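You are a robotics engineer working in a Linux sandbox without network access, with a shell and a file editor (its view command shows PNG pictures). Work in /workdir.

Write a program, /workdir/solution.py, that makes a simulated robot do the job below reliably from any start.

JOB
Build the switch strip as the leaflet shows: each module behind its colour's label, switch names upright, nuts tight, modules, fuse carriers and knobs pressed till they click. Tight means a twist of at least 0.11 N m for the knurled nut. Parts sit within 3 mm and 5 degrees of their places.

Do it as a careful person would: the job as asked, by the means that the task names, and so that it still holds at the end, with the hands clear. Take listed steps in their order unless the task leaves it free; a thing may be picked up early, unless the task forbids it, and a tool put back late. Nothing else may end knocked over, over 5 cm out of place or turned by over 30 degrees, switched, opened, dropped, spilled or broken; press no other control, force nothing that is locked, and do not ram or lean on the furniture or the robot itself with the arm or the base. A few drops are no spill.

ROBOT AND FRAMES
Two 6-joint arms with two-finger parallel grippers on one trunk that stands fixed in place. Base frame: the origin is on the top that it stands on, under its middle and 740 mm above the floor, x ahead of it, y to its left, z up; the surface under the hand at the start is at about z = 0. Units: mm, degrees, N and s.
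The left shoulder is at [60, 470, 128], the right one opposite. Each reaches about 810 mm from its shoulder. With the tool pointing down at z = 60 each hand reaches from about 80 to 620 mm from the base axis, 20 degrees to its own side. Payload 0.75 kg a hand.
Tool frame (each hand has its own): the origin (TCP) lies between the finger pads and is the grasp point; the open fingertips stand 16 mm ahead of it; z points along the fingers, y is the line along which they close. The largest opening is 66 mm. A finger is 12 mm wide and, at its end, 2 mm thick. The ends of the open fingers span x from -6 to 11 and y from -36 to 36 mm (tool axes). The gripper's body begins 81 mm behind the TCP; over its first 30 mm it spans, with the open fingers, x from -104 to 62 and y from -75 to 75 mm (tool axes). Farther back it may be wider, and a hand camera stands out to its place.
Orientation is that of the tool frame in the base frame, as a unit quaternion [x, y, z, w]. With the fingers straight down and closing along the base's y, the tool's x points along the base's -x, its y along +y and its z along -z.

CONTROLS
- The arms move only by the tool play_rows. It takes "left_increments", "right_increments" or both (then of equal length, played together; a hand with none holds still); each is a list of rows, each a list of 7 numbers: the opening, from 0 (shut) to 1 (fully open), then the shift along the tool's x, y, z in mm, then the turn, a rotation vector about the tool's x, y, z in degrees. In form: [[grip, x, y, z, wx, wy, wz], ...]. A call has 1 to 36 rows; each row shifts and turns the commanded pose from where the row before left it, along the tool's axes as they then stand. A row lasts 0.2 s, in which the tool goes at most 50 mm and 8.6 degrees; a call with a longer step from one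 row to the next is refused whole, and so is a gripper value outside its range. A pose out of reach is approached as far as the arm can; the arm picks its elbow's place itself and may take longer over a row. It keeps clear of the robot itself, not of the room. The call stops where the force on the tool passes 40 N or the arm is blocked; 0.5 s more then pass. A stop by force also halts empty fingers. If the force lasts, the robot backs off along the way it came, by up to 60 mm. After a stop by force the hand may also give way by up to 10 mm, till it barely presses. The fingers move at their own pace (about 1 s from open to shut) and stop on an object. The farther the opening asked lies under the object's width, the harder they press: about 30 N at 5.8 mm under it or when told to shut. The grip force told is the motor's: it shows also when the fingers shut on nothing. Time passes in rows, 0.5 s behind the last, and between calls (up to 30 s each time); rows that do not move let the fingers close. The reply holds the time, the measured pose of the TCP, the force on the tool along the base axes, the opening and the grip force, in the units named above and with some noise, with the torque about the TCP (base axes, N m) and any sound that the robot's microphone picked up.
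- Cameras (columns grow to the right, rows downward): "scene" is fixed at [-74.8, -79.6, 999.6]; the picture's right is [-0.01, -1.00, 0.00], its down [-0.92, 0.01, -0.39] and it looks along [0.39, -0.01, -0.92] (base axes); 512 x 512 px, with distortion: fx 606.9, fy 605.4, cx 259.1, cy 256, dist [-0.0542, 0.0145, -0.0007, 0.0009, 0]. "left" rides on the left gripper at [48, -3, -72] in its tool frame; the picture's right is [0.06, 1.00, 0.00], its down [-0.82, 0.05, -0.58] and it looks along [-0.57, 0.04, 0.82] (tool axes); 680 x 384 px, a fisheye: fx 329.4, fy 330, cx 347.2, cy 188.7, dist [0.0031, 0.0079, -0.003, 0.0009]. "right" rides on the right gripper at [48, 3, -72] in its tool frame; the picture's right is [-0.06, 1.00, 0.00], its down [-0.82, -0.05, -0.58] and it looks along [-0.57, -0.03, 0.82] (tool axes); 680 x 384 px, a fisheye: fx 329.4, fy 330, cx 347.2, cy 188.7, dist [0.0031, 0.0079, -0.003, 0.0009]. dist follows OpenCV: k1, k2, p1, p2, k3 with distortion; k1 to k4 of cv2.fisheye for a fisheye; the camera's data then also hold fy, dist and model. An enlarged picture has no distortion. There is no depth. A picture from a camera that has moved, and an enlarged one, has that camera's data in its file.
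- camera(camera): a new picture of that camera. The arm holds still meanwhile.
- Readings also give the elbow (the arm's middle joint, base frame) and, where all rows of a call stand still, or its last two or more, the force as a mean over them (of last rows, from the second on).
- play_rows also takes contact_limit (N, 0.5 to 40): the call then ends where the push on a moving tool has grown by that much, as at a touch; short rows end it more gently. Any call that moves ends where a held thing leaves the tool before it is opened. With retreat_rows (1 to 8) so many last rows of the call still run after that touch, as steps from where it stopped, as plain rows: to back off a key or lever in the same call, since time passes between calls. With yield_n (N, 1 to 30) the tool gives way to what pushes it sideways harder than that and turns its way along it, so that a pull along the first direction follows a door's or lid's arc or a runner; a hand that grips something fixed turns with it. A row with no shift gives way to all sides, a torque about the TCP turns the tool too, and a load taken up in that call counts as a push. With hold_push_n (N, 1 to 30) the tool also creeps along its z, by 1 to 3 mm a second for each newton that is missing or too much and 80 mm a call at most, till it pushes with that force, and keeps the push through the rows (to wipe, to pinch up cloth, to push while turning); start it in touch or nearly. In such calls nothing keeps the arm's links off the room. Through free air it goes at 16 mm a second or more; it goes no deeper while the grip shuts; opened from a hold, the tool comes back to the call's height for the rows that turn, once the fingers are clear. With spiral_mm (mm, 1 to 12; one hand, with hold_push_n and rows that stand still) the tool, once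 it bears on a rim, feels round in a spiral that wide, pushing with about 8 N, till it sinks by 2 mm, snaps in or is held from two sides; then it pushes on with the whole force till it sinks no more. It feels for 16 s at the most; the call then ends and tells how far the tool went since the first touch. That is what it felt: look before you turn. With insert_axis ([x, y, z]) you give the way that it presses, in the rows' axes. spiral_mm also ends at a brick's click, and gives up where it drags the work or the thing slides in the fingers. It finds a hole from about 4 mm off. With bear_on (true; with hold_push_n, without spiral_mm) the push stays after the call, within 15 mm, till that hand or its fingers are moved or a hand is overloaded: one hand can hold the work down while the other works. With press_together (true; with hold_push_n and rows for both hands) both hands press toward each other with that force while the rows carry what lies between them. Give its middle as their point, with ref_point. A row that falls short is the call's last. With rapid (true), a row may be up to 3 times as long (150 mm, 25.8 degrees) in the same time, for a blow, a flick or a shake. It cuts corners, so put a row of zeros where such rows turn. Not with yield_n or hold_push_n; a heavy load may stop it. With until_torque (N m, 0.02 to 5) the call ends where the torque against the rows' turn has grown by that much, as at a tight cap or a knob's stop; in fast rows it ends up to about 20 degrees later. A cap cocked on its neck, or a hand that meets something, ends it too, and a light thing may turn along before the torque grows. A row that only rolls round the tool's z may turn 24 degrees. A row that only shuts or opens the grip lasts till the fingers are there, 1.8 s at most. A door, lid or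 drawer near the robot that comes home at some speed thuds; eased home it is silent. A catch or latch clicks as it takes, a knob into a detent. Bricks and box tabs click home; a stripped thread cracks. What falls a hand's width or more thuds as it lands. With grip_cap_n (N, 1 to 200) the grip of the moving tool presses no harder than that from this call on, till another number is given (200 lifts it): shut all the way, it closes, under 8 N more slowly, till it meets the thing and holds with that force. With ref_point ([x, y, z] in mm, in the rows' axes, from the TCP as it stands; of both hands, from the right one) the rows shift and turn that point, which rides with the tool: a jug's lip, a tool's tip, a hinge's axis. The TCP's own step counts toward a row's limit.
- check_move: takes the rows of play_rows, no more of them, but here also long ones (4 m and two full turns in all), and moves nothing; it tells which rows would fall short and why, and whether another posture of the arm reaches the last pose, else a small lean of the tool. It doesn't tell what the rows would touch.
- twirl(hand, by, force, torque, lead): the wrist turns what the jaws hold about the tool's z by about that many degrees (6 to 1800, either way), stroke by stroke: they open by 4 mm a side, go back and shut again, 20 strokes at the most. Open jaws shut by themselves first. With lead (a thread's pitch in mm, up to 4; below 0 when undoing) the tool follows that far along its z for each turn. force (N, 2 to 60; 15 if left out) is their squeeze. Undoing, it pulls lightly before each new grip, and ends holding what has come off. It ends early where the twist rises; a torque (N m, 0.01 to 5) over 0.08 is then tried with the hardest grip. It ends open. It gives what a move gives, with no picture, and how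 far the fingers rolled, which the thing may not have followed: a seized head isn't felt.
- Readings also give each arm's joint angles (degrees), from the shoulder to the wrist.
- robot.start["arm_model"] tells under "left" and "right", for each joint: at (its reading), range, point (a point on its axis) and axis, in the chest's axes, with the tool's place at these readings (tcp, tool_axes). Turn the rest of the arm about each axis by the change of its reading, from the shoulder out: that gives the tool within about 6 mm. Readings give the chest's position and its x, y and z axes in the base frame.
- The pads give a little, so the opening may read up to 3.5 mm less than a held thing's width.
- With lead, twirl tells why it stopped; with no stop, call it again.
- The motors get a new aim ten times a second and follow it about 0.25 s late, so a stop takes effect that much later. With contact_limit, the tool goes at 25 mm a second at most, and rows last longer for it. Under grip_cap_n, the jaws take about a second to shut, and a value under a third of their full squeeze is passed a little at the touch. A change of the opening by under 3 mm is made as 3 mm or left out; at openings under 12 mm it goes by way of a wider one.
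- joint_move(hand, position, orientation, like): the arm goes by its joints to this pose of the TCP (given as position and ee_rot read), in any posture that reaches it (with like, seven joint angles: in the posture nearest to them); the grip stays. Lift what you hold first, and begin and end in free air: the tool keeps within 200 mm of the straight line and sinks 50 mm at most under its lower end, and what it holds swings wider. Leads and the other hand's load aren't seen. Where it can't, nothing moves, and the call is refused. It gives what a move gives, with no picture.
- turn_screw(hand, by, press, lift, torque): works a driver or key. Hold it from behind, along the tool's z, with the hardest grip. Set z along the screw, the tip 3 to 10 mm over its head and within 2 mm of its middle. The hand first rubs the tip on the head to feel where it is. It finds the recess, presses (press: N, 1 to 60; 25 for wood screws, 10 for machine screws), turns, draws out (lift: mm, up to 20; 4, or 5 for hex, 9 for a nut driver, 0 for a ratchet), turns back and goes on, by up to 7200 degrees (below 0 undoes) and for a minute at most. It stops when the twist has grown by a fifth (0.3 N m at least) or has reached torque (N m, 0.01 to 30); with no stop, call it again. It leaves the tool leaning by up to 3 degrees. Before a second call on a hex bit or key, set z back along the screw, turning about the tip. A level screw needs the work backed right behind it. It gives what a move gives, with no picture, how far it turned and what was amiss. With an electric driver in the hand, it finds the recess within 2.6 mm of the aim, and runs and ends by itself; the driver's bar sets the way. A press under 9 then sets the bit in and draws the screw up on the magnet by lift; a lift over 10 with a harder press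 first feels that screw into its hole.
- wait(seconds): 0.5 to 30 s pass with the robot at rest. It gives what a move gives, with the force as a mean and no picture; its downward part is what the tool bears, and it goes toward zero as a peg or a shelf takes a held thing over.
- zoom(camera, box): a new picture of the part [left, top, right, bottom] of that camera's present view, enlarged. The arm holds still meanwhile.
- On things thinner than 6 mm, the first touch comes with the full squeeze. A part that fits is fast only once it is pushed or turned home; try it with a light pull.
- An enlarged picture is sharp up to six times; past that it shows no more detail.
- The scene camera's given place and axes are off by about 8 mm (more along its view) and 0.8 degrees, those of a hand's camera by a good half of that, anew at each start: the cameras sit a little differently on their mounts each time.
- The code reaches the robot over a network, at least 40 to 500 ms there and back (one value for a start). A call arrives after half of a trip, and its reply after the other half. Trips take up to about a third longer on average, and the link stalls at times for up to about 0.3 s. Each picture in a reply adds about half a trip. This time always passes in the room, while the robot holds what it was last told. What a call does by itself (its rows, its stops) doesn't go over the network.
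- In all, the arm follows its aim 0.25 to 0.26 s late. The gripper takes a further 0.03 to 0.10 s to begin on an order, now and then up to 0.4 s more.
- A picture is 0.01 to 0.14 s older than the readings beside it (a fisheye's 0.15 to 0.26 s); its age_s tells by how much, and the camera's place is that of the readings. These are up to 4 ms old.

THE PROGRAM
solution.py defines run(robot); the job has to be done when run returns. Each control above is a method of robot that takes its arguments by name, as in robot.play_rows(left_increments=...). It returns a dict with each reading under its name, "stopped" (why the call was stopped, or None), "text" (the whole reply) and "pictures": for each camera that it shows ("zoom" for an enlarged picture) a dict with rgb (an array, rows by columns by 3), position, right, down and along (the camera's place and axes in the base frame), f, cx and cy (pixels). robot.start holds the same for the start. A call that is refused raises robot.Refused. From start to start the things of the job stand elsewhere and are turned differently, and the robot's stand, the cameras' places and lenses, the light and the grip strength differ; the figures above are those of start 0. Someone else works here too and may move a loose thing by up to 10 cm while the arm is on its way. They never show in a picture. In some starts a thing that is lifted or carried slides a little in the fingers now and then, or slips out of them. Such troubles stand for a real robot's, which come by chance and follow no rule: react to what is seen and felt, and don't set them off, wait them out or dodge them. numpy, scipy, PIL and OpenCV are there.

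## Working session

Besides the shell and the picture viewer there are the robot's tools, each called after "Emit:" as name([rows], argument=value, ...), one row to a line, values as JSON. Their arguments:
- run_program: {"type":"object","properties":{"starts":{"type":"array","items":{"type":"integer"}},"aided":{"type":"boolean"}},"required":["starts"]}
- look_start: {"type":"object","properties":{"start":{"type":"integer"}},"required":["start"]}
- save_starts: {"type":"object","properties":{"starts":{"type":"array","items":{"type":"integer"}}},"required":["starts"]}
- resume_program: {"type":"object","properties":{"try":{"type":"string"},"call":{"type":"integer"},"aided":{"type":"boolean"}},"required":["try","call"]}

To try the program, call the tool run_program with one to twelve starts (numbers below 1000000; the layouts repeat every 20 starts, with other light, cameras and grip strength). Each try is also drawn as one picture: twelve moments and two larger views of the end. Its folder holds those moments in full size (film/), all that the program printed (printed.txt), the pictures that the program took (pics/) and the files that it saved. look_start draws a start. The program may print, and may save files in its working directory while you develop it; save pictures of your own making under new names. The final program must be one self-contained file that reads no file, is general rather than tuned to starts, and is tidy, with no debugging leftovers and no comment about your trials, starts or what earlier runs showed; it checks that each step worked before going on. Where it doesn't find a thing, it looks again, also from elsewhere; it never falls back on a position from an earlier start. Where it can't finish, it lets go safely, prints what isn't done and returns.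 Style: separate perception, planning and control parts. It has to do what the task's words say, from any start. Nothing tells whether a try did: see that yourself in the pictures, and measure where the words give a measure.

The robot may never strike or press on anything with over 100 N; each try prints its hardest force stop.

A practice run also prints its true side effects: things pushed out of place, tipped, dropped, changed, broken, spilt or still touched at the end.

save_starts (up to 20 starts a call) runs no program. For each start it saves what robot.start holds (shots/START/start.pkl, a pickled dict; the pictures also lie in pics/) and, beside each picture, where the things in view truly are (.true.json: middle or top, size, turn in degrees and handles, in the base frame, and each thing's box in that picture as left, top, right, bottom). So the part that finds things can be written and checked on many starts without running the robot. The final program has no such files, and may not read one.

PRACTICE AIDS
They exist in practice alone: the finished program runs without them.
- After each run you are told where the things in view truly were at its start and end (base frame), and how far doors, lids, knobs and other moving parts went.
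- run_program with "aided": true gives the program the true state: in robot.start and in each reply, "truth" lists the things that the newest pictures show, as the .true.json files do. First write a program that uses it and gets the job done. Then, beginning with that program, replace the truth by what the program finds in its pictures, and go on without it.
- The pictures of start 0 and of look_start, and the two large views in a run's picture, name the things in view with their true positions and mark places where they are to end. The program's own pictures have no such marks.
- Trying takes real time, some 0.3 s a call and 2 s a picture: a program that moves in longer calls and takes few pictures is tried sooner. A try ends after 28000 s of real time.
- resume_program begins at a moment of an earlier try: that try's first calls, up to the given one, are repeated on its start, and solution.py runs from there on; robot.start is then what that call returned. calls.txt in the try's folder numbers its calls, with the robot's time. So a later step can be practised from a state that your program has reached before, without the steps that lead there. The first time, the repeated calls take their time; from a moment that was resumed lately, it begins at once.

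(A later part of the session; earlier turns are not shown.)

```bash
cd /workdir && sed -n 1,340p src/f_control.py
```

```text
# ======================================================================================================
# Control
# ======================================================================================================

class Arm:
    """One arm with its gripper and camera.

    A joint only moves once its command leads it by the width of its friction, so the arm keeps track of
    that lead and reverses it ahead of each change of direction.
    """

    STIFFNESS = np.array([1600, 2300, 2300]) / DEG     # of waist, shoulder and elbow, in N mm a radian

    def __init__(self, robot, side):
        self.robot, self.side, self.sign = robot, side, 1 if side == "left" else -1
        start = robot.start
        self.kinematics = Kinematics(start["arm_model"][side], start["chest position"])
        self.lead = np.zeros(6)
        self.grip = FULL_OPENING
        self.white = np.ones(3)
        self.sounds = ""
        self.load = None
        self._read(start)
        self.lens = start["pictures"][side]
        self.model = ArmModel(self.kinematics, inverse(self.kinematics.forward(self.motors)) @ camera_pose(self.lens))

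    @property
    def tool(self):
        return self.model.tool(self.motors)

    @property
    def camera(self):
        return self.tool @ self.model.mount

    @property
    def heard_click(self):
        """Whether something has snapped home, and not popped out again since."""
        return self.sounds.rfind("snap") > self.sounds.rfind("pop")

    def _read(self, reply):
        side = self.side
        self.reply = reply
        self.opening = reply[f"{side}_opening"]
        self.force = np.array(not reply.get("stopped") and reply.get(f"{side}_mean force") or reply[f"{side}_ft_force"])
        self.twist = reply[f"{side}_ft_torque"][2]
        self.sounds += str(reply.get("heard") or "")
        coarse = self.kinematics.angles(reply[f"{side}_joint angles"])
        tool, points, axes = self.kinematics.chain(coarse)
        # Joint angles come rounded to a millimetre's worth; the position's reading is ten times finer.
        slopes = np.cross(axes, tool[:3, 3] - points).T
        miss = np.array(reply[f"{side}_position"]) - tool[:3, 3]
        self.motors = coarse + slopes.T @ np.linalg.solve(slopes @ slopes.T + 1e4 * np.eye(3), miss)
        # The force is reckoned from the motors' torque, so it tells how far each command leads its joint.
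        torques = np.cross(axes[:3], points[4] - points[:3]) @ self.force
        self.felt_lead = -(torques - (0, norm(points[4, :2] - points[1, :2]), 120)) / self.STIFFNESS

    def friction(self, posture):
        """Half the width of each joint's dead band; the shoulder's grows with its load."""
        points = self.kinematics.chain(posture)[1]
        reach = norm(points[4, :2] - points[1, :2])
        return np.array([0.27, 0.00145 * reach, np.interp(reach, (450, 560), (0.42, 0.25)), 0.1, 0.08, 0.25]) * DEG

    def _call(self, control, **arguments):
        try:
            self._read(getattr(self.robot, control)(**arguments))
        except self.robot.Refused as refusal:
            raise Interrupted(f"refused: {refusal}") from refusal

    def rows(self, steps, **options):
        """Plays steps (mm and degrees along and about the tool's axes) as they are."""
        rows = [[self.grip / FULL_OPENING, *map(float, step)] for step in steps]
        self._call("play_rows", **{f"{self.side}_increments": rows}, **options)

    def _play(self, commands, **options):
        """Sends commanded postures as rows, the first one counted from the command that stands."""
        while len(commands):
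            standing = self.motors + self.lead
            gap = offset(*self.kinematics.forward([standing, commands[0]]))
            count = int(max(norm(gap[:3]) / 45, norm(gap[3:]) / (8 * DEG))) + 1
            batch, commands = np.split(np.vstack([np.linspace(standing, commands[0], count + 1), commands[1:]]), [37])
            poses = self.kinematics.forward(batch)
            self.rows([offset(a, b) / MM_AND_DEG for a, b in zip(poses, poses[1:])], **options)
            self.lead = batch[-1] - self.motors
            if self.reply["stopped"]:
                self._feel_lead()
                raise Interrupted(self.reply["stopped"])

    def follow(self, postures, rest=2, **options):
        """Moves through postures, one to a row, and rests for some rows at the last."""
        before = anchor = self.motors
        commands, lead, sense = [], self.lead, np.zeros(6)
        for posture in postures:
            friction = self.friction(posture)
            moving = np.abs(posture - anchor) > 0.02 * DEG
            sense = np.where(moving, np.sign(posture - anchor), sense)
            lead = np.where(moving, sense * friction, lead)
            anchor = np.where(moving, posture, anchor)
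            commands.append(posture + lead)
        self._play(np.array(commands + commands[-1:] * rest), **options)
        followed = sense * (self.motors - before) > 0.1 * DEG
        reckoned = np.where(followed, sense * friction, np.clip(self.lead, -friction, friction))
        trust = 1.0 if np.abs(self.motors - before).max() > 10 * DEG else np.array([0.2, 0.7, 0.7])
        self.lead = np.r_[trust * self.felt_lead + (1 - trust) * np.r_[reckoned[0], self.lead[1:3]], reckoned[3:]]

    def posture(self, tool):
        motors = self.model.motors(tool)
        if np.isnan(motors).any():
            raise Interrupted("out of reach")
        return motors

    def swing(self, stops, pace=30.0):
        """Moves all joints evenly from one posture to the next."""
        postures = [self.motors]
        for stop in stops:
            probe = self.kinematics.forward(np.linspace(postures[-1], stop, 13))
            steps = np.array([offset(a, b) for a, b in zip(probe, probe[1:])])
            count = 12 * max(norm(steps[:, :3]).max() / pace, norm(steps[:, 3:]).max() / (6.5 * DEG))
            if count > 0.01:
                postures += [*np.linspace(postures[-1], stop, int(count) + 2)[1:], stop]
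        self.follow(postures, rest=1)

    def line(self, *tools, pace=12.0, **options):
        """Moves the tool straight from pose to pose, by at most pace mm a row."""
        path = [self.tool]
        for tool in tools:
            step = offset(path[-1], tool)
            path += [*between(path[-1], tool, int(max(norm(step[:3]) / pace, norm(step[3:]) / (6 * DEG))) + 1)]
        postures = self.model.motors(np.array(path))[1:-1]
        self.follow([*postures[~np.isnan(postures).any(1)], self.posture(path[-1])], **options)

    def settle(self, tool, point, within, level, angle, tries=10):
        """Corrects by the readings until a point that rides with the tool is where a pose close by puts it."""
        owed = np.zeros(3)
        for attempt in range(tries):
            miss = offset(self.tool @ shift(*point), tool @ shift(*point)) / (1 + attempt / tries)
            way = tool[:3, :3] @ miss[:3]
            if norm(miss[3:]) > angle * DEG:
                self.line(tool)
            elif norm(way[:2]) > within or abs(way[2]) > level:
                before = self.motors
                frame, points, axes = self.kinematics.chain(before + self.model.errors[:6])
                slopes = np.cross(axes[:3], apply(frame, point) - points[:3])
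                step = np.linalg.solve(slopes.T, way)
                step = np.where(np.abs(step) * norm(slopes) > 0.3, step, 0)
                # A joint that a load kept from stirring at the last try is asked for that much more.
                step += np.where(owed * step > 0, owed, 0)
                self.follow([before + np.r_[step, 0, 0, 0]])
                stuck = (np.abs(self.motors - before)[:3] < 0.2 * np.abs(step)) & (abs(way[2]) > level)
                owed = np.where(stuck, np.clip(step, -0.4 * DEG, 0.4 * DEG), 0)
            else:
                return
        if norm(way[:2]) > 3 or abs(way[2]) > level + 2:
            raise Interrupted("the hand does not come to its place")

        self.grip = float(np.clip(opening, 0, FULL_OPENING))
        self.rows(np.zeros((1, 6)))

    def _feel_lead(self):
        self.lead = np.r_[self.felt_lead, 0, 0, 0]

    def bear_down(self, force):
        """Loads shoulder and elbow so that the fingers press straight down on what they touch."""
        tool, points, axes = self.kinematics.chain(self.motors)
        torques = np.cross(axes[:3], tool[:3, 3] - points[:3]) @ -Z * force
        lead = np.r_[torques / self.STIFFNESS, 0, 0, 0] + self.friction(self.motors) * (0, 1, 1, 0, 0, 0) * (force > 0)
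        count = int(np.abs(lead - self.lead).max() / (0.6 * DEG)) + 1
        self._play(self.motors + np.vstack([np.linspace(self.lead, lead, count + 1)[1:], lead, lead]))

    def feel_in(self, width):
        """Bears lightly along the fingers and feels round in a spiral until what they hold sinks into its hole."""
        self.rows(np.zeros((2, 6)), hold_push_n=3, spiral_mm=width)
        self._feel_lead()

    def roll(self, angle, pace, **options):
        """Turns the last joint to an angle, by at most pace degrees a row. Tells why it stopped short, if it did."""
        way = (angle - self.motors[5]) / DEG
        count = min(int(abs(way) / pace) + 1, 36)
        self.rows(np.tile((0, 0, 0, 0, 0, np.clip(way / count, -pace, pace)), (count, 1)), **options)
        self._feel_lead()
        return self.reply["stopped"] or ""

    def view(self, box, blockers=()):
        """An enlarged picture of a part of the camera's field."""
        picture = self.robot.zoom(camera=self.side, box=[int(round(edge)) for edge in box])["pictures"]["zoom"]
        fingers = [piece.placed(self.tool) for side in (-1, 1) for piece in finger(side, self.opening, 1.0)]
        return View(picture, self.camera, fingers + list(blockers), self.white)

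    def view_of(self, point, half_width, blockers=()):
        """An enlarged picture of what lies within half_width of a point."""
        lens, seen = self.lens, apply(inverse(self.camera), point)
        corners = (seen[:2] + half_width * np.array([[-1, -1], [1, -1], [-1, 1], [1, 1]])) / seen[2]
        radius = norm(corners)
        angle = np.arctan(radius)
        bent = angle * (1 + sum(k * angle ** (2 * n + 2) for n, k in enumerate(lens["dist"])))
        pixels = corners * (bent / radius)[:, None] * (lens["f"], lens["fy"]) + (lens["cx"], lens["cy"])
        size = np.array(lens["rgb"].shape[1::-1])
        return self.view(np.r_[np.clip(pixels.min(0), 0, size - 60), np.clip(pixels.max(0), 60, size)], blockers)


class Traffic:
    """Moves one arm at a time through free air, with the other one parked at its side."""

    def __init__(self, robot, world):
        self.world = world
        self.arms = [Arm(robot, side) for side in ("right", "left")]
        self.out = set(self.arms)

    def _go(self, arm, posture):
        route = plan_route(arm, Terrain(self.world), posture)
        if route is None:
            raise Interrupted("no free way")
        arm.swing(route, 22 if arm.load else 30)

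    def park(self, arm):
        if arm in self.out:
            arm.grip = FULL_OPENING
            self._go(arm, np.array([arm.sign * 3, -22, 108, 0, 94, 0]) * DEG)
            self.out.discard(arm)

    def travel(self, arm, posture):
        for other in self.out - {arm}:
            self.park(other)
        self.out.add(arm)
        self._go(arm, posture)

    def look(self, aim, distance, arms=None, **wish):
        """Brings the camera that does it best over a point, and gives its arm."""
        terrain, options = Terrain(self.world), []
        for arm in arms or self.arms:
            cost, posture = plan_look(arm, terrain, aim, distance, **wish)
            options.append((cost + 0.5 * (arm not in self.out), arm, posture))
        cost, arm, posture = min(options, key=lambda option: option[0])
        if not np.isfinite(cost):
            raise Interrupted("no place to look from")
        arm.grip = FULL_OPENING
        self.travel(arm, posture)
        return arm


class Lookout:
    """Takes the pictures from which the arms are calibrated and the world is known."""

    WIDE = (110, 0, 580, 300)

    def __init__(self, world, traffic):
        self.world, self.traffic = world, traffic
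        self.calibration = Calibration([arm.model for arm in traffic.arms])
        self.slants = itertools.cycle([(-12, 0), (10, 28), (10, -28)])

    def _sight_frame(self, arm, reach):
        """Adds a sighting of the frame, if it is found within reach (None: anywhere) of where it should be."""
        view = arm.view(self.WIDE)
        if reach is None:
            ranges = np.arange(200, 470, 4), np.arange(-320, 220, 4), np.arange(-108, -71, 3)
        else:
            frame, steps = self.calibration.frame, np.arange(-reach, reach + 1, 4)
            ranges = frame[0, 3] + steps, frame[1, 3] + steps, heading(frame) + np.arange(-6, 7, 3)
        match = find_long_part([view], FRAME, *ranges, (20, 20, 20, 5, 5, 5), 12 if reach != 20 else 5)[1]
        if match.support < 0.72 or match.count < 100:
            return False
        self.calibration.add_frame(arm.model, arm.motors, match)
        self.world.strip = self.calibration.frame
        arm.white = white_of(view, view.camera @ match.seen)
        return True

    def calibrate(self, arm):
        """Looks at the frame from all sides, which tells the errors of the arm's joints and camera."""
        for x, y in ((290, -80), (290, 40), (330, -200), (230, -80)):
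            if self.world.strip is None:
                self.traffic.travel(arm, arm.posture(pose(DOWN, (x, y, 270))))
                self._sight_frame(arm, None)
        if self.world.strip is None:
            raise Interrupted("the strip's frame is not in sight")
        side, count = arm.sign, 0
        for yaw, lean, along, distance in ((-45, (0, 0), 60, 250), (0, (0, 0), 70, 200), (-90, (0, 0), 60, 190),
                                           (-170, (10, 20), 80, 220), (70, (0, 0), 110, 190), (-60, (-25, 0), 60, 220),
                                           (-120, (0, 0), 90, 230), (30, (10, -15), 70, 230), (-20, (15, 10), 30, 240)):
            if count < 6:
                with contextlib.suppress(Interrupted):
                    self.traffic.look(apply(self.world.strip, (-side * along, 0, FRAME_TOP)), distance, [arm],
                                      yaw=side * yaw, lean=(lean[0], side * lean[1]))
                    count += self._sight_frame(arm, 20 if count else 48)
        if count < 4:
            raise Interrupted(f"the {arm.side} arm cannot be calibrated")

    def view_labels(self, arm):
        self.traffic.look(apply(self.world.strip, (-arm.sign * 70, -28, 20)), 220, [arm], yaw=0, lean=(-25, 0))
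        return arm.view(self.WIDE)

    def survey(self, arm):
        """Pictures of the arm's half of the table."""
        views = []
        for x in (428, 308, 188, 68):
            self.traffic.travel(arm, arm.posture(pose(DOWN, (x, 160 if arm.sign > 0 else -310, 260))))
            views.append(arm.view(self.WIDE))
        return views

    def open_up(self):
        """Calibrates the arms, reads the labels and finds the things on the table. Gives the leaflet's steps."""
        world, labels, views = self.world, [], []
        for arm in self.traffic.arms:
            self.calibrate(arm)
        for arm in reversed(self.traffic.arms):
            labels.append(self.view_labels(arm))
            views.append(self.survey(arm))
        steps = leaflet_steps(read_labels(labels, world.strip))
        world.seats = [seat for step in steps for seat in step]
        far, views = [view for side in views for view in side[:2]], [view for side in views for view in side]
        for view in views:
            view.block(world.blockers())
        view, match = find_long_part(far, LEAFLET, np.arange(420, 640, 4), np.arange(-400, 200, 6),
                                     np.arange(-114, -65, 2), (20, 20, 0.5, 2, 0.2, 5))
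        note('leaflet', match.support, match.count)
        if match.support < 0.5:
            raise Interrupted("the leaflet is not in sight")
        place = view.camera @ match.seen
        world.leaflet = pose(about(Z, heading(place)), place[:3, 3] * (1, 1, 0))
        self._find_fascia(far, np.arange(330, 540, 4), np.arange(-450, 250, 4), np.arange(-114, -65, 3), 0.6)
        for view in views:
            view.block(world.blockers())
            world.absorb(find_things(view))
        return steps

    def _find_fascia(self, views, xs, ys, headings, least):
        """Looks for the fascia lying face up on the table. least: the support that its fit needs."""
        view, match = find_long_part(views, FASCIA.shape, xs, ys, headings, (20, 20, 0.5, 0.2, 0.2, 5))
        note('fascia', match.support, match.count)
        if match.support < least or match.count < 300 * least:
            return None
        thing = Thing([Reading(FASCIA, view.camera @ match.seen, match.support, {"brass": match.merit})])
        self.world.things.append(thing)
        return thing

    def _fascia_near(self, place):
        spot, steps = place[:3, 3] * (1, 1, 0), np.arange(-120, 121, 4)
        arm = self.traffic.look(spot, 300, yaw=heading(place) % 180 - 90)
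        found = self._find_fascia([arm.view(self.WIDE, self.world.blockers(fascia=False))], spot[0] + steps,
                                  spot[1] + steps, heading(place) + np.arange(-30, 31, 3), 0.85)
        if found:
```

```bash
cd /workdir && sed -n 340,670p src/f_control.py
```

```text
        if found:
            return found
        views = [arm.view(self.WIDE)]
        self.traffic.look(spot, 300, [arm], yaw=heading(arm.tool @ HALF_TURN), lean=next(self.slants))
        return self._adopt(find_fallen_fascia(views + [arm.view(self.WIDE)], place), "brass", 350)

    def _perched_near(self, kind, colour, spot, reach):
        """Looks for a part that has fallen onto or against something: from above, and at a new slant each time."""
        arm = self.traffic.look(spot, 190)
        views = [arm.view_of(spot, 75)]
        self.traffic.look(spot, 190, [arm], yaw=heading(arm.tool @ HALF_TURN), lean=next(self.slants))
        views.append(arm.view_of(spot, 75))
        guesses = Terrain(self.world).perches(kind, spot, reach)
        return self._adopt(find_perched(views, kind, colour, guesses), colour, 32)

    def _adopt(self, readings, colour, least):
        """Makes a thing of the first reading that scores enough and is not of a part already known."""
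        for reading in readings:
            if reading.support > 0.58 and reading.scores[colour] > least and not self.world.accounts_for(reading):
                log('adopt', f'{reading.support:.2f}', reading.middle, reading.pose[2, :3], reading.scores, reading.perched)
                self.world.things.append(Thing([reading]))
                return self.world.things[-1]
        return None

    def inspect(self, thing):
        """Looks closely at a thing. It is forgotten if it is not there."""
        world, reading = self.world, thing.readings[0]
        if reading.kind is FASCIA:
            world.things.remove(thing)
            found = self._fascia_near(reading.pose)
        elif reading.perched:
            world.things.remove(thing)
            sought = reading.kind, max(reading.scores, key=reading.scores.get), thing.middle, 25
            found = self._perched_near(*sought) or self._perched_near(*sought)
        else:
            wish = {}
            if reading.kind is CARRIER and abs(reading.pose[2, 2]) < 0.5:
                # Only its rating tells the top of a lying carrier from the bottom: look at one end.
                axis = np.arctan2(reading.pose[1, 2], reading.pose[0, 2]) / DEG
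                wish = dict(yaw=(axis + 90) % 180 - 90, lean=(-15, 0), yaw_scale=20)
            arm = self.traffic.look(thing.middle, 175, **wish)
            view = arm.view_of(thing.middle, 72, world.blockers())
            world.review(view, thing)
            note('inspect', arm.side, view.camera, arm.tool, arm.white, thing.middle, [[(r.kind.name, r.pose, r.support, r.scores) for r in t.readings] for t in world.things if norm(t.middle - thing.middle) < 22])
            found = world.near(thing.middle)
        if found:
            found.checked = True

    def look_into(self, seat):
        """The pose of the part that is in a seat, or None."""
        place = self.world.strip @ seat.place
        top = apply(place, Z * seat.kind.size[2])
        if seat.kind is FASCIA:
            return find_seated(self.traffic.look(top, 260, yaw=0).view(self.WIDE), seat, place)
        return find_seated(self.traffic.look(top, 160, yaw=0, lean=(-10, 0)).view_of(top, 45), seat, place)

    def _hiding_places(self, last_seen):
        """Points on the strip, the fascia and the loose things round about, where a part may have come to lie."""
        readings = [thing.readings[0] for thing in self.world.things]
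        long_parts = [self.world.strip] + [reading.pose for reading in readings if reading.kind is FASCIA]
        points = [apply(place, (x, 0, 30)) for place in long_parts for x in (-135, -45, 45, 135)]
        for point in [last_seen] + [reading.middle for reading in readings]:
            if norm(points - point).min() > 45:
                points.append(point)
        return [point for point in points if norm(point - last_seen) < 220]

    def search(self, seat, last_seen):
        """Looks over the table and what stands on it, outward from a point, until a thing for a seat turns up."""
        table = np.array([last_seen, *itertools.product(range(70, 520, 140), range(-560, 460, 140), (0,))])
        spots = [(spot, False) for spot in table]
        if seat.kind is not FASCIA:
            spots += [(spot, True) for spot in self._hiding_places(last_seen)]
        for spot, raised in sorted(spots, key=lambda one: norm(one[0] - last_seen) + 70 * one[1]):
            with contextlib.suppress(Interrupted):
                if seat.kind is FASCIA:
                    self._fascia_near(pose(self.world.strip[:3, :3], spot))
                elif raised:
                    self._perched_near(seat.kind, seat.colour, spot, 55)
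                else:
                    arm = self.traffic.look(spot, 270)
                    self.world.review(arm.view_of(spot, 135, self.world.blockers()))
                while (thing := self.world.thing_for(seat)) and not thing.checked:
                    self.inspect(thing)
                if thing:
                    return


class Fitter:
    """Takes parts, puts them down and fits them to the strip."""

    AHEAD = (130, 0, 560, 330)

    def __init__(self, world, traffic):
        self.world, self.traffic = world, traffic

    def rise(self, arm, room=18):
        terrain = Terrain(self.world)
        high = plan_rise(arm, terrain, arm.tool, room)
        aside = plan_sidestep(arm, terrain, high)
        arm.line(*([high] if np.allclose(high, aside) else [high, aside]), rest=1)

    def hover(self, arm, tool):
        self.traffic.travel(arm, arm.posture(plan_rise(arm, Terrain(self.world), tool)))

    @staticmethod
    def descend(arm, tool, point, within, level, angle):
        """Comes straight down to a pose, slowly at the end, and brings a point on the tool into place."""
        height = arm.tool[2, 3] - tool[2, 3]
        if height > 12:
            arm.line(shift(z=height - 5) @ tool, shift(z=6) @ tool, pace=6)
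            if arm.tool[2, 3] > tool[2, 3] + 14:
                raise Interrupted("something is in the way")
        arm.line(tool, pace=2)
        arm.settle(tool, point, within, level, angle)

    def _view_of(self, arm, kind, place, half_width, blockers=()):
        if kind is FASCIA:
            return arm.view(self.AHEAD, blockers)
        return arm.view_of(kind.middle(place), half_width, blockers)

    def grasp_at(self, arm, grasp, place):
        """Comes down on a part from above and shuts the fingers on it."""
        arm.set_grip(grasp.width + PLAY)
        self.descend(arm, place @ grasp.tool, PINCH[:3, 3], 1.2, 1.3, 1.3)
        arm.set_grip(0)
        say('shut', arm, offset(place @ grasp.tool, arm.tool) / U)
        if not grasp.holds(arm.opening):
            self.let_go(arm, max(grasp.width, arm.opening))
            raise Interrupted("the fingers did not close on it")

    def take(self, move, thing, colour):
        """Finds a thing once more from just above it, grips it and lifts it."""
        arm, grasp, kind = move.arm, move.grasp, thing.readings[0].kind
        arm.grip = FULL_OPENING
        self.hover(arm, move.source @ grasp.tool)
        view = self._view_of(arm, kind, move.source, 48, self.world.screens(arm.camera[:3, 3], thing))
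        reading = relocate(view, kind, move.source)
        drift = offset(move.source, reading.pose)
        trace('relocate', view, kind, reading.pose, f'{reading.support:.2f}', drift / U, {c: round(v) for c, v in reading.scores.items()})
        if reading.support < 0.5 or reading.scores[colour] < reading.score - 20:
            raise Interrupted("it is no longer where it was")
        if norm(drift[:3]) > 2.5 and np.isinf(hold_costs(arm, Terrain(self.world, thing), [grasp], reading.pose[None])):
            raise Interrupted("it has moved")
        self.grasp_at(arm, grasp, reading.pose)
        self.world.things.remove(thing)
        arm.load = Load(kind, grasp, inverse(grasp.tool), reading)
        self.rise(arm)

    def check_hold(self, arm):
        """Sees how a part sits in the fingers; it may have slid."""
        load = arm.load
        view = self._view_of(arm, load.kind, arm.tool @ load.held, 42)
        match = find_held(view, load.kind, arm.tool, load.held)
        trace('held', view, load.kind, view.camera @ match.seen, f'{match.support:.2f}', offset(inverse(load.grasp.tool), arm.model.mount @ match.seen) / U)
        if match.support < 0.3 or not load.grasp.holds(arm.opening):
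            raise Interrupted("it does not sit in the fingers as it should")
        load.held = arm.model.mount @ match.seen
        if load.kind is SWITCH and load.grasp.fits and name_side(view, match.seen) < -1:
            raise Interrupted("its name is the other way round")

    @staticmethod
    def let_go(arm, width):
        arm.set_grip(width + PLAY)
        arm.load = None

    def release(self, arm):
        """Lets go of a part and rises. The fingers then close a little, to feel whether it has come along."""
        load = arm.load
        self.let_go(arm, load.grasp.width)
        self.rise(arm)
        arm.set_grip(load.grasp.width - 6.5)
        if load.grasp.holds(arm.opening):
            arm.load = load
            arm.set_grip(0)
            raise Interrupted("it clings to a finger")

    def put_down(self, arm, place, check=True):
        load = arm.load
        self.hover(arm, place @ inverse(load.held))
        if check:
            self.check_hold(arm)
        tool = place @ inverse(load.held)
        try:
            self.descend(arm, shift(z=3) @ tool, load.held[:3, 3], 2.5, 2.5, 1.5)
            for _ in range(4):
                if arm.tool[2, 3] > tool[2, 3] + 0.8:
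                    arm.line(shift(z=-1) @ tool, pace=2)
        except Interrupted:
            # A part that has slid in the fingers meets the table early.
            if check or arm.tool[2, 3] > tool[2, 3] + 20:
                raise
        say('down', arm, offset(place, arm.tool @ load.held) / U)
        self.world.expect(load.reading, place)
        self.release(arm)

    def shove(self, thing):
        """Pushes a thing that the fingers cannot get round into the open."""
        reading = thing.readings[0]
        push = plan_shove(self.traffic.arms, Terrain(self.world, thing), reading)
        if push is None:
            raise Interrupted("there is no way to take it")
        arm, start, end = push
        arm.grip = SHOVE_OPENING
        self.hover(arm, start)
        self.descend(arm, start, PINCH[:3, 3], 1.2, 1.3, 1.5)
        self.world.things.remove(thing)
        self.world.expect(reading, reading.kind.fallen(end @ inverse(start) @ reading.pose))
        arm.line(end, pace=3, contact_limit=22)
        say('shoved', arm, offset(end, arm.tool) / U, start[:3, 3], end[:3, 3])
        arm.line(between(end, start, 6)[0], pace=3)
        self.rise(arm)

    @staticmethod
    def _height(arm, goal):
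        """How far the part in a hand is above its goal."""
        return offset(goal, arm.tool @ arm.load.held)[2]

    def enter(self, arm, seat, goal):
        """Lines a part up over its seat and feels it in."""
        for attempt in range(4):
            self.check_hold(arm)
            tool, foot = goal @ inverse(arm.load.held), arm.load.held[:3, 3]
            self.descend(arm, shift(z=seat.clear + 4) @ tool, foot, 0.7, 2.5, 0.7)
            say('lined', arm, offset(goal, arm.tool @ arm.load.held) / U)
            arm.line(shift(z=seat.entry - 3) @ tool, pace=2)
            say('touch', arm, offset(goal, arm.tool @ arm.load.held) / U)
            heights = [self._height(arm, goal)]
            while heights[-1] > seat.lodged and (len(heights) < 3 or heights[-1] < heights[-2] - 0.7):
                arm.feel_in(4 + attempt)
                say('felt', arm, offset(goal, arm.tool @ arm.load.held) / U)
                heights.append(self._height(arm, goal))
            if not arm.load.grasp.holds(arm.opening):
                raise Interrupted("it has slipped")
            if heights[-1] <= seat.lodged:
                return
            self.rise(arm)
        raise Interrupted("it does not go in")

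    def fit(self, move, seat):
        """Puts the part in a hand into its seat and lets go."""
        arm = move.arm
        self.hover(arm, move.target @ inverse(arm.load.held))
        arm.sounds = ""
        self.enter(arm, seat, move.target)
        arm.line(arm.tool, rest=1)
        seat.height = self._height(arm, move.target)
        self.release(arm)

    def take_out(self, move, seat):
        """Grips a part that sits badly in its seat and puts it back on the table."""
        arm, grasp, place = move.arm, move.grasp, move.target @ shift(z=max(seat.height, 0))
        self.hover(arm, place @ grasp.tool)
        self.grasp_at(arm, grasp, place)
        arm.load = Load(seat.kind, grasp, inverse(grasp.tool), Reading(seat.kind, place, scores={seat.colour: 0}))
        seat.height = None
        self.recover(arm)

    def press_home(self, move, seat):
        """Presses on a part with the fingertips, harder each time. Tells whether it has clicked."""
        arm, kind = move.arm, seat.kind
        touch = shift(z=kind.size[2] - kind.collar) @ move.target @ move.grasp.tool
        self.hover(arm, shift(z=seat.height) @ touch)
        arm.set_grip(kind.fingertips)
        for limit in (31, 34, 37):
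            if arm.heard_click or seat.height < -4:
                break
            self.descend(arm, shift(z=seat.height + 6) @ touch, PINCH[:3, 3], 1.0, 3.0, 1.5)
            with contextlib.suppress(Interrupted):
                arm.line(shift(z=min(seat.height, 5) - 2) @ touch, pace=2)
                say('tips', arm, offset(touch, arm.tool) / U)
                force, home = 11, arm.heard_click
                while not home and max(force, arm.force[2]) < limit and seat.height > -4:
                    # The click may come a little short of the stop; one more push then takes the part there.
                    home = arm.heard_click
                    arm.bear_down(force)
                    say(f'bear{force:.0f}', arm, offset(touch, arm.tool) / U)
                    seat.height = arm.tool[2, 3] - touch[2, 3]
                    home |= arm.heard_click and seat.height < 1
                    force += np.clip((limit + 3 - arm.force[2]) / 2.5, 1, 4)
            arm.bear_down(0)
        self.rise(arm)
        return arm.heard_click

    def tighten(self, seat):
        """Runs a nut down its thread, stroke by stroke, until it resists. Tells whether it withstands a further try."""
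        arm, tool, end = plan_strokes(self.traffic.arms, Terrain(self.world), self.world.strip @ seat.place)
        start, trying, idle_twists = arm.posture(tool)[5], False, [0.15]
        self.hover(arm, shift(z=20) @ tool)
        seat.height = min(seat.height, THREAD_LENGTH)
        for _ in range(16):
            # A nut spins best near the wrist's axis, but takes a twist best at the middle of the fingertips.
            hold = shift(z=seat.height + 1.5) @ tool @ shift(x=-2.8 if trying else -0.9)
            arm.set_grip(NUT.size[0] + PLAY)
            self.descend(arm, hold, Z * PINCH[2, 3], 0.8, 1.3, 1.5)
            arm.set_grip(0)
            say('grip', arm, offset(tool, arm.tool) / U, arm.reply[arm.side + '_ft_torque'])
            if arm.opening < NUT.size[0] - 4:
                raise Interrupted("the fingers did not close on the nut")
            stop = arm.roll(start + 20 * DEG if trying else end, 2.5 if trying else 8.5, until_torque=NUT_TWIST)
            say('stroke', arm, offset(tool, arm.tool)[:3], round((arm.motors[5] - start) / DEG), arm.reply[arm.side + '_ft_torque'], [(t['centre'][2], t['yaw']) for t in arm.reply.get('truth', []) if 'nut' in t['name'] and norm(np.array(t['centre']) - arm.tool[:3, 3]) < 40])
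            seat.height = max(seat.height - (arm.motors[5] - start) / (360 * DEG) * THREAD_PITCH, 0)
            resisted = "torque" in stop or arm.twist > np.median(idle_twists) + NUT_TWIST
            if not (stop or resisted):
                idle_twists.append(arm.twist)
            if arm.opening < NUT.size[0] - 4:
                self.rise(arm)
            self.let_go(arm, NUT.size[0])
            if trying and resisted:
                break
            trying = bool(stop) or resisted
            arm.roll(start, 20)
        else:
            resisted = False
        self.rise(arm)
        return resisted

    def recover(self, arm):
        """Brings a hand back to free air, and to the table whatever it still holds."""
        if arm.grip == 0:
            arm.set_grip(0)
            if arm.load is None:
                self.let_go(arm, arm.opening)
            elif arm.opening < 4:
                load, arm.load = arm.load, None
                self.world.expect(load.reading, load.kind.fallen(arm.tool @ load.held))
        # A part that has slid in the fingers may hang lower than it did.
        self.rise(arm, 55 if arm.load else 18)
        if arm.load:
            self.put_down(arm, plan_put_back(arm, Terrain(self.world)), check=False)
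```

```bash
cd /workdir && cat src/g_job.py src/dev.py src/b_kit.py
```

```text
# ======================================================================================================
# The job
# ======================================================================================================

class Job:
    """Fills the seats in the leaflet's order. One that keeps giving trouble waits for the rest of its step."""

    TRIES, ROUNDS = 3, 3

    def __init__(self, robot):
        self.world = World()
        self.traffic = Traffic(robot, self.world)
        self.lookout = Lookout(self.world, self.traffic)
        self.fitter = Fitter(self.world, self.traffic)
        self.steps = []
        self.last_seen = {}     # for each seat: where its part was last known to be
        self.fitting = {}       # for each seat: the move by which its part was brought to it
        self.shunned = []       # moves that have just failed

    def find(self, seat):
        """The thing for a seat, as a close look shows it."""
        world = self.world
        while (thing := world.thing_for(seat)) and not thing.checked:
            self.last_seen[seat] = thing.middle
            self.lookout.inspect(thing)
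        if thing is None:
            log('search', seat)
            self.lookout.search(seat, self.last_seen.get(seat, world.strip[:3, 3]))
            thing = world.thing_for(seat)
        if thing is None:
            raise Interrupted("it is nowhere to be seen")
        reading = thing.read_as(seat)
        thing.readings.sort(key=lambda one: one is not reading)
        return thing

    def plan(self, seat, thing):
        """The next move with a thing, or None. Neighbours that seem to be in its way get a close look first."""
        world = self.world
        while thing in world.things:
            scene = self.traffic.arms, Terrain(world, thing), seat.kind, thing.readings[0].pose
            move = plan_move(*scene, world.strip @ seat.place, self.shunned)
            if move is None and len(self.shunned) <= self.TRIES:
                move = plan_rescue(*scene, self.shunned)
            doubtful = [other for other in world.things
                        if not other.checked and norm(other.middle - thing.middle) < (70 if move else 150)]
            if not doubtful:
                return move
            self.lookout.inspect(doubtful[0])
        raise Interrupted("it is no longer where it was")

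    def fill(self, seat):
        """Brings a part into its seat, by way of the table if it has to be stood up, turned or passed on."""
        for _ in range(7):
            thing = self.find(seat)
            move = self.plan(seat, thing)
            thing.checked = False
            self.last_seen[seat] = thing.middle
            if move is None:
                self.shunned.clear()
                self.fitter.shove(thing)
                continue
            say(f'== {seat} {"fit" if move.is_final else "stage"} {move.cost:.1f}', move.arm, thing.middle, move.target[:3, 3], 'pitch %.0f' % (np.arccos(np.clip(-(move.source @ move.grasp.tool)[2, 2], -1, 1)) / DEG))
            self.shunned.append(move)
            self.fitter.take(move, thing, seat.colour)
            if move.is_final:
                self.fitting[seat] = move
                self.fitter.fit(move, seat)
            else:
                self.fitter.put_down(move.arm, move.target)
            self.shunned.clear()
            if seat.filled:
                return
        raise Interrupted("it does not come to stand as it should")

    def take_stock(self, seat):
        """Sees whether a seat's part is in it, and takes out one that sits too high."""
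        move, place = self.fitting[seat], self.lookout.look_into(seat)
        seat.height = None if place is None else max(offset(move.target, place)[2], 0)
        if seat.filled and seat.height > seat.lodged + 1.5:
            self.fitter.take_out(move, seat)

    def fasten(self, seat):
        """Presses a part till it clicks, tightens a nut, or sees that the fascia lies flat."""
        if seat.kind is FASCIA:
            self.take_stock(seat)
            if not seat.filled:
                raise Interrupted("it does not lie flat")
        elif seat.kind is NUT:
            if not self.fitter.tighten(seat):
                raise Interrupted("it does not come tight")
        elif not self.fitter.press_home(self.fitting[seat], seat):
            # Only the right part, the right way up, clicks: this one needs another look.
            self.fitter.take_out(self.fitting[seat], seat)
            raise Interrupted("it does not click")
        seat.fast, seat.height = True, 0.0

    def complete(self, seat):
        if seat in self.fitting:
            self.take_stock(seat)
        if not seat.filled:
            self.fill(seat)
        self.fasten(seat)

    def recover(self):
        for arm in list(self.traffic.out):
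            for _ in range(4):
                with contextlib.suppress(Interrupted):
                    self.fitter.recover(arm)
                    break

    def attempt(self, seat):
        for arm in self.traffic.arms:
            arm.sounds = ""
        try:
            self.complete(seat)
        except Interrupted as reason:
            print(f"{seat}: {reason}")
            log('!!!!', seat, reason)
            self.recover()

    def survey(self):
        for _ in range(3):
            try:
                return self.lookout.open_up()
            except Interrupted as reason:
                print(f"survey: {reason}")
                self.recover()
        return []

    def build(self):
        self.steps = self.survey()
        for step in self.steps[:LAST_STEP]:
            for seat in step * self.ROUNDS:
                for _ in range(self.TRIES):
                    if not seat.fast:
                        checkpoint(self)
                        self.attempt(seat)
            if not all(seat.fast for seat in step):
                break
        checkpoint(self)

    def finish(self):
        """Puts down what is still held, parks both arms with open hands and tells what is left to do."""
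        self.recover()
        for arm in self.traffic.arms:
            with contextlib.suppress(Interrupted):
                self.traffic.park(arm)
        left = [str(seat) for step in self.steps for seat in step if not seat.fast] if self.steps else ["everything"]
        print("Not done: " + ", ".join(left) if left else "The switch strip is built.")


def run(robot):
    job = Job(robot)
    restore(job)
    try:
        job.build()
    finally:
        job.finish()


# ---- development logging
import pickle, time, traceback, os
np.set_printoptions(precision=1, suppress=True, linewidth=170)
U = np.array([1, 1, 1, DEG, DEG, DEG])
LOG, NOTES, TEXT = [], [], []
RESUME = open('/workdir/resume.txt').read().split() if os.path.exists('/workdir/resume.txt') else None
LAST_STEP = int(RESUME[2]) if RESUME and len(RESUME) > 2 else 6
BASE = int(RESUME[1]) if RESUME else 0
class Logged:
    def __init__(self, robot):
        self._r = robot; self.start = robot.start; self.Refused = robot.Refused
        if RESUME:
            self.start = {**pickle.load(open(f'/workdir/runs/{RESUME[0]}/log.pkl', 'rb'))[0][0][2], **{k: v for k, v in robot.start.items() if k not in ('pictures', 'arm_model')}}
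            self.first = pickle.load(open(f'/workdir/runs/{RESUME[0]}/log.pkl', 'rb'))[0][0][2]
        LOG.append(('start', None, self.first if RESUME else robot.start))
    def __getattr__(self, name):
        f = getattr(self._r, name)
        def call(**kw):
            try:
                r = f(**kw)
            except self.Refused as e:
                LOG.append((name, kw, dict(refused=str(e)))); raise
            lite = dict(r); lite['pictures'] = {c: {k: v for k, v in p.items() if k != 'rgb'} for c, p in r['pictures'].items()}
            LOG.append((name, kw, lite))
            return r
        return call
def note(*a): NOTES.append((len(LOG) - 1,) + a)
def log(*a): TEXT.append(f'{BASE + len(LOG) - 1:4d} ' + ' '.join(map(str, a)))
def say(tag, arm, *a):
    r = arm.reply; t = [l[:200] for l in r['text'].split('\n') if not l.startswith(('heard', 'left_', 'right_', 'right joints', 'left joints', 'chest', 'clock', 'stopped', 'truth'))]
    log(tag, arm.side[0], *a, 'F', arm.force, 'op', arm.opening, (r.get('stopped') or '')[:90], r.get('heard') or '', *t)
def trace(tag, view, kind, place, *a):
    log(tag, *a); note(tag, kind.name, view.camera, place)
    im = np.clip(view.image, 0, 255).astype(np.uint8)[:, :, ::-1].copy()
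    for p in view.edge_points(kind.shape, inverse(view.camera) @ place)[1]: cv2.circle(im, (int(p[0] * 16), int(p[1] * 16)), 16, (255, 0, 255), -1, cv2.LINE_AA, 4)
    cv2.imwrite(f'o{BASE + len(LOG) - 1:04d}_{tag}.jpg', im)
KINDS = {k.name: k for k in SMALL_KINDS + (FASCIA,)}
def checkpoint(job):
    w = job.world
    note('state', BASE + len(LOG) - 1, dict(strip=w.strip, leaflet=w.leaflet, filled=[(s.height, s.fast) for s in w.seats], out=[a.side for a in job.traffic.out],
         things=[[(r.kind.name, r.pose, r.support, r.scores, r.perched) for r in t.readings] for t in w.things],
         arms={a.side: (a.model.errors.copy(), a.model.stated_mount, a.white, a.lead.copy(), a.grip) for a in job.traffic.arms}))
    log('checkpoint')
def load_state(job, s):
    w = job.world; w.strip, w.leaflet = s['strip'], s['leaflet']
    job.steps = leaflet_steps(dict(zip(LEAFLET_COLOURS, POCKETS))); w.seats = sum(job.steps, [])
    for seat, f in zip(w.seats, s['filled']): seat.height, seat.fast = f if isinstance(f, tuple) else (0.0 if f else None, f)
    w.things = [Thing([Reading(KINDS[r[0]], *r[1:]) for r in t]) for t in s['things']]
    job.traffic.out = {a for a in job.traffic.arms if a.side in s['out']}
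    for a in job.traffic.arms: a.model.errors, a.model.stated_mount, a.white, a.lead, a.grip = s['arms'][a.side]
def restore(job):
    if RESUME:
        load_state(job, [n[3] for n in pickle.load(open(f'/workdir/runs/{RESUME[0]}/log.pkl', 'rb'))[1] if n[1] == 'state' and n[2] <= BASE][-1])
_survey = Job.survey
Job.survey = lambda self: self.steps or _survey(self)
_run = run
def run(robot):
    t = time.process_time()
    try:
        _run(Logged(robot))
    except Exception:
        print(traceback.format_exc()[-700:])
    pickle.dump((LOG, NOTES), open('log.pkl', 'wb'))
    open('text.txt', 'w').write('\n'.join(TEXT) + '\n')
    print('cpu %.0f' % (time.process_time() - t))
# ======================================================================================================
# The kit
# ======================================================================================================

POCKETS = (-130, -84, -56, -28, 0, 28, 56, 84, 130)
LEAFLET_COLOURS = ("black", "red", "yellow", "orange", "white", "brown", "blue", "green", "teal")
FRAME_TOP, POCKET_FLOOR = 30.0, 8.0
THREAD_PITCH, THREAD_LENGTH = 0.75, 4.7
NUT_TWIST = 0.135   # N m, with a margin over the 0.11 that counts as tight


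def frame_shape():
    pockets = [Solid(block(24.6, 40.6, POCKET_FLOOR, FRAME_TOP, x)) for x in POCKETS]
    contacts = [Solid(block(12, 4, POCKET_FLOOR, POCKET_FLOOR + 0.15, x, y)) for x in POCKETS for y in (-11, 11)]
    return Shape([Solid(block(304, 56, 0, FRAME_TOP), pockets)], 3.0, markings=contacts,
                 shows=lambda p: p[2] > FRAME_TOP - 0.01 or abs(p[2] - POCKET_FLOOR - 0.15) < 0.01)


class FasciaShape(Shape):
    """A shallow shell with windows. Seen from its face, only the edges of that face stand out."""

    def __init__(self):
        windows = [Solid(block(18.6, 30.6, 10, 13, x)) for x in POCKETS[1:-1]]
        holes = [Solid(block(10.8, 10.8, 10, 13, x)) for x in (POCKETS[0], POCKETS[-1])]
        super().__init__([Solid(block(304, 56, 0, 13), windows + holes + [Solid(block(298, 50, 0, 10))])], 3.0)

    def seen_from(self, eye):
        index = super().seen_from(eye)
        return index[self.points[index, 2] > 12.99] if eye[2] > 0.6 * abs(eye[1]) else index


def chamfered(width, length, height, chamfer):
    return Solid(np.r_[block(width, length, 1.2 * chamfer, height),
                       block(width - 2 * chamfer, length - 2 * chamfer, 0, 0)])


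def wall_probes(width, length, z):
    """Points with outward normals on the four walls of a block."""
    shares = (-0.3, -0.1, 0.1, 0.3)
    return ([(side * width / 2, share * length, z, side, 0, 0) for side in (-1, 1) for share in shares]
            + [(share * width, side * length / 2, z, 0, side, 0) for side in (-1, 1) for share in shares])


def top_probes(xs, ys, z):
    return [(x, y, z, 0, 0, 1) for x in xs for y in ys]


class Kind:
    """A sort of part, standing upright on its origin. All sorts look the same after a half turn about z.

    size is that of the body, which the fingers grip: at the height `collar` to fit it, at `waist` to move it.
    fingertips is the opening with which they press on its top.
    paint lists points (with normals) that show the part's own colour, casing those that are always white.
    """

    def __init__(self, name, size, shape, collar, waist, colours=(), paint=(), casing=(),
                 is_round=False, flat_top=True, fingertips=12.0):
        self.name, self.size, self.shape = name, np.array(size, float), shape
        self.collar, self.waist, self.fingertips = collar, waist, fingertips
        self.colours, self.is_round = colours, is_round
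        self.paint, self.casing = (np.array(probes, float).reshape(-1, 6) for probes in (paint, casing))
        self.rests = [np.eye(3), about(Y, 90)] + [about(X, 90)] * (not is_round) + [about(Y, 180)] * flat_top
        self.hull = Solid(shape.corners)
        self.crown = Shape(shape.solids, shape.spacing, shows=lambda p: p[2] > size[2] - 0.7)
        self.skin = skin(shape.corners[ConvexHull(shape.corners).vertices], 9)

    def middle(self, frame):
        return apply(frame, Z * self.size[2] / 2)

    def resting(self, rotation):
        """The part's pose when it lies turned like that with the middle of its body over the origin."""
        centred = pose(rotation) @ shift(z=-self.size[2] / 2)
        return shift(z=-apply(centred, self.shape.corners)[:, 2].min()) @ centred

    def fallen(self, frame):
        """The part's pose when it has come down from another onto the table, on the side that was lowest."""
        axis = np.abs(frame[2, :3]).argmax()
        righting = Rotation.align_vectors([Z], [frame[:3, axis] * np.sign(frame[2, axis])])[0].as_matrix()
        return shift(*self.middle(frame)[:2]) @ self.resting(righting @ frame[:3, :3])


def module(name, colours, tops, paint, casing=wall_probes(23.7, 39.7, 12) + wall_probes(23.7, 39.7, 24), **more):
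    shape = Shape([chamfered(23.7, 39.7, 31.85, 1.3), *tops])
    return Kind(name, (24, 40, 32), shape, 25, 21, colours, paint, casing, fingertips=33.5, **more)


FRAME = frame_shape()
LEAFLET = Shape([Solid([(x, y, z) for x in (-210, 210) for y, z in ((0, 0), (130, 267), (230, 0))])], 4.0,
                shows=lambda p: p[1] < 100)
BEZEL, BEZEL_WALLS = block(17.7, 29.7, 31.85, 35.85), wall_probes(17.7, 29.7, 34.3)
BEZEL_PAINT = BEZEL_WALLS + top_probes((-7.4, 7.4), (-12, -8, 8, 12), 35.85)
SWITCH = module("switch", ("red", "yellow", "blue", "green"), [Solid(BEZEL), Solid(block(14.5, 26.2, 35.85, 39.2))],
                BEZEL_WALLS + wall_probes(14.5, 26.2, 37) + top_probes((-5, 0, 5), (-11, -2, 2, 11), 39.2))
LAMP = module("pilot lamp", ("white",), [Solid(BEZEL), Solid(rings((6, 35.85), (6, 38.2), (3.6, 40.6)))],
              BEZEL_PAINT, flat_top=False)
HOLDER = module("fuse holder", ("orange", "brown"), [Solid(BEZEL, [Solid(block(11.6, 23.6, 32.2, 35.85))])],
                BEZEL_PAINT)
DIMMER = module("dimmer", ("black", "teal"), [Solid(rings((5, 31.85), (5, 45))), Solid(rings((3, 45), (3, 58.7)))],
                wall_probes(23.7, 39.7, 16) + top_probes((-8, 8), (-16, -10, 10, 16), 31.85), (), flat_top=False)
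CARRIER = Kind("fuse carrier", (11, 23, 27.5), Shape([chamfered(10.8, 22.8, 27.4, 0.9)], 1.0), 21, 19,
               ("orange", "brown"), wall_probes(10.8, 22.8, 14) + top_probes((-3, 0, 3), (-9, -7, 7, 9), 27.4)
               + [(x, y, 0, 0, 0, -1) for x in (-2, 2) for y in (-7, -3, 3, 7)])
NUT = Kind("nut", (22.4, 22.4, 10),
           Shape([Solid(rings((11.2, 0), (11.2, 10)), [Solid(rings((5.4, 0), (5.4, 10)))])], 1.0), 3.5, 4.5,
           ("steel",), top_probes((-6, 6), (-6, 6), 10), is_round=True, flat_top=False)
KNOB = Kind("knob", (26.8, 26.8, 18),
            Shape([Solid(rings((13.4, 0), (13.4, 17), (12, 18), sides=36), crease=25)], 2.0,
                  shows=lambda p: abs(p[2] - 17) > 0.01), 7, 9,
            ("brass",), top_probes((-6, 0, 6), (-6, 0, 6), 18), is_round=True)
FASCIA = Kind("fascia", (304, 56, 13), FasciaShape(), 4, 4, ("brass",),
              top_probes(POCKETS, (-24, 24), 13) + [(x, y, 10, 0, 0, -1) for x in POCKETS for y in (-19, 19)])
SMALL_KINDS = (SWITCH, LAMP, HOLDER, DIMMER, CARRIER, NUT, KNOB)

# Hue (degrees), chroma and greyness of each colour in linear light, with the table top as bright as 1.
PALETTE = {"red": (1, 1.5, 0.2), "orange": (13, 1.7, 0.28), "brown": (16, 0.53, 0.2), "yellow": (37, 1.4, 0.3),
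           "green": (134, 0.76, 0.25), "teal": (187, 0.75, 0.13), "blue": (228, 1.35, 0.22),
           "black": (225, 0.03, 0.11), "white": (40, 0.15, 1.7), "steel": (220, 0.1, 1.9), "brass": (38, 1.35, 0.95)}
FRAME_TINT = np.array([0.91, 1.0, 1.13])


@dataclass(eq=False)
class Seat:
    """The place of one part on the strip, and the stages of its way in as heights above that place."""
    kind: Kind
    colour: str
    x: float
    z: float
    clear: float            # above this it touches nothing
    entry: float            # here it meets the rim of its close fit
    lodged: float           # below this it is in, and may be let go
    height: float = None    # where the part is, once it is in
    fast: bool = False      # whether it has clicked or is tight

    @property
    def filled(self):
        return self.height is not None

    @property
    def place(self):
        return shift(self.x, 0, self.z)

    def __str__(self):
        return f"{self.colour} {self.kind.name} at {self.x:+.0f} mm"


def leaflet_steps(pocket_of):
    """The seats, grouped by the leaflet's steps. pocket_of tells where each colour's label is."""
    def seats(kinds, *heights, colours=None):
        return [Seat(kind, kind.colours[0] if colours else colour, pocket_of[colour], *heights)
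                for kind in kinds for colour in colours or kind.colours]

    in_pocket = POCKET_FLOOR, 22, 22, 16
    return [seats([SWITCH], *in_pocket), seats([LAMP, HOLDER], *in_pocket), seats([DIMMER], *in_pocket),
            [Seat(FASCIA, "brass", 0, FRAME_TOP, 29, 13, 2)],
            seats([CARRIER], 27.5, 16.5, 16.5, 11.5) + seats([NUT], 44.5, 22.5, 6.5, 6.5, colours=DIMMER.colours),
            seats([KNOB], 57, 10, 10, 6.5, colours=DIMMER.colours)]


# The fingers touch only along the edge of their tips; PINCH is the middle between these edges.
PINCH = shift(3.5, 0, 15.8)


def finger(side, opening, margin=0.0):
    """The two convex pieces of the finger on the tool's +y or -y side."""
    def section(z, x_low, x_high, inner, outer):
        return [(x, side * (opening / 2 + y), z) for x in (x_low - margin, x_high + margin)
                for y in (inner - margin, outer + margin)]
    waist = section(-20, -14.5, 15.5, 3.5, 18)
    return [Solid(section(15.8 + margin, -1.5, 8.5, 0, 1.5) + waist),
            Solid(waist + section(-35, -20, 24, 4, 42) + section(-81, -36, 24, 4, 42))]
```

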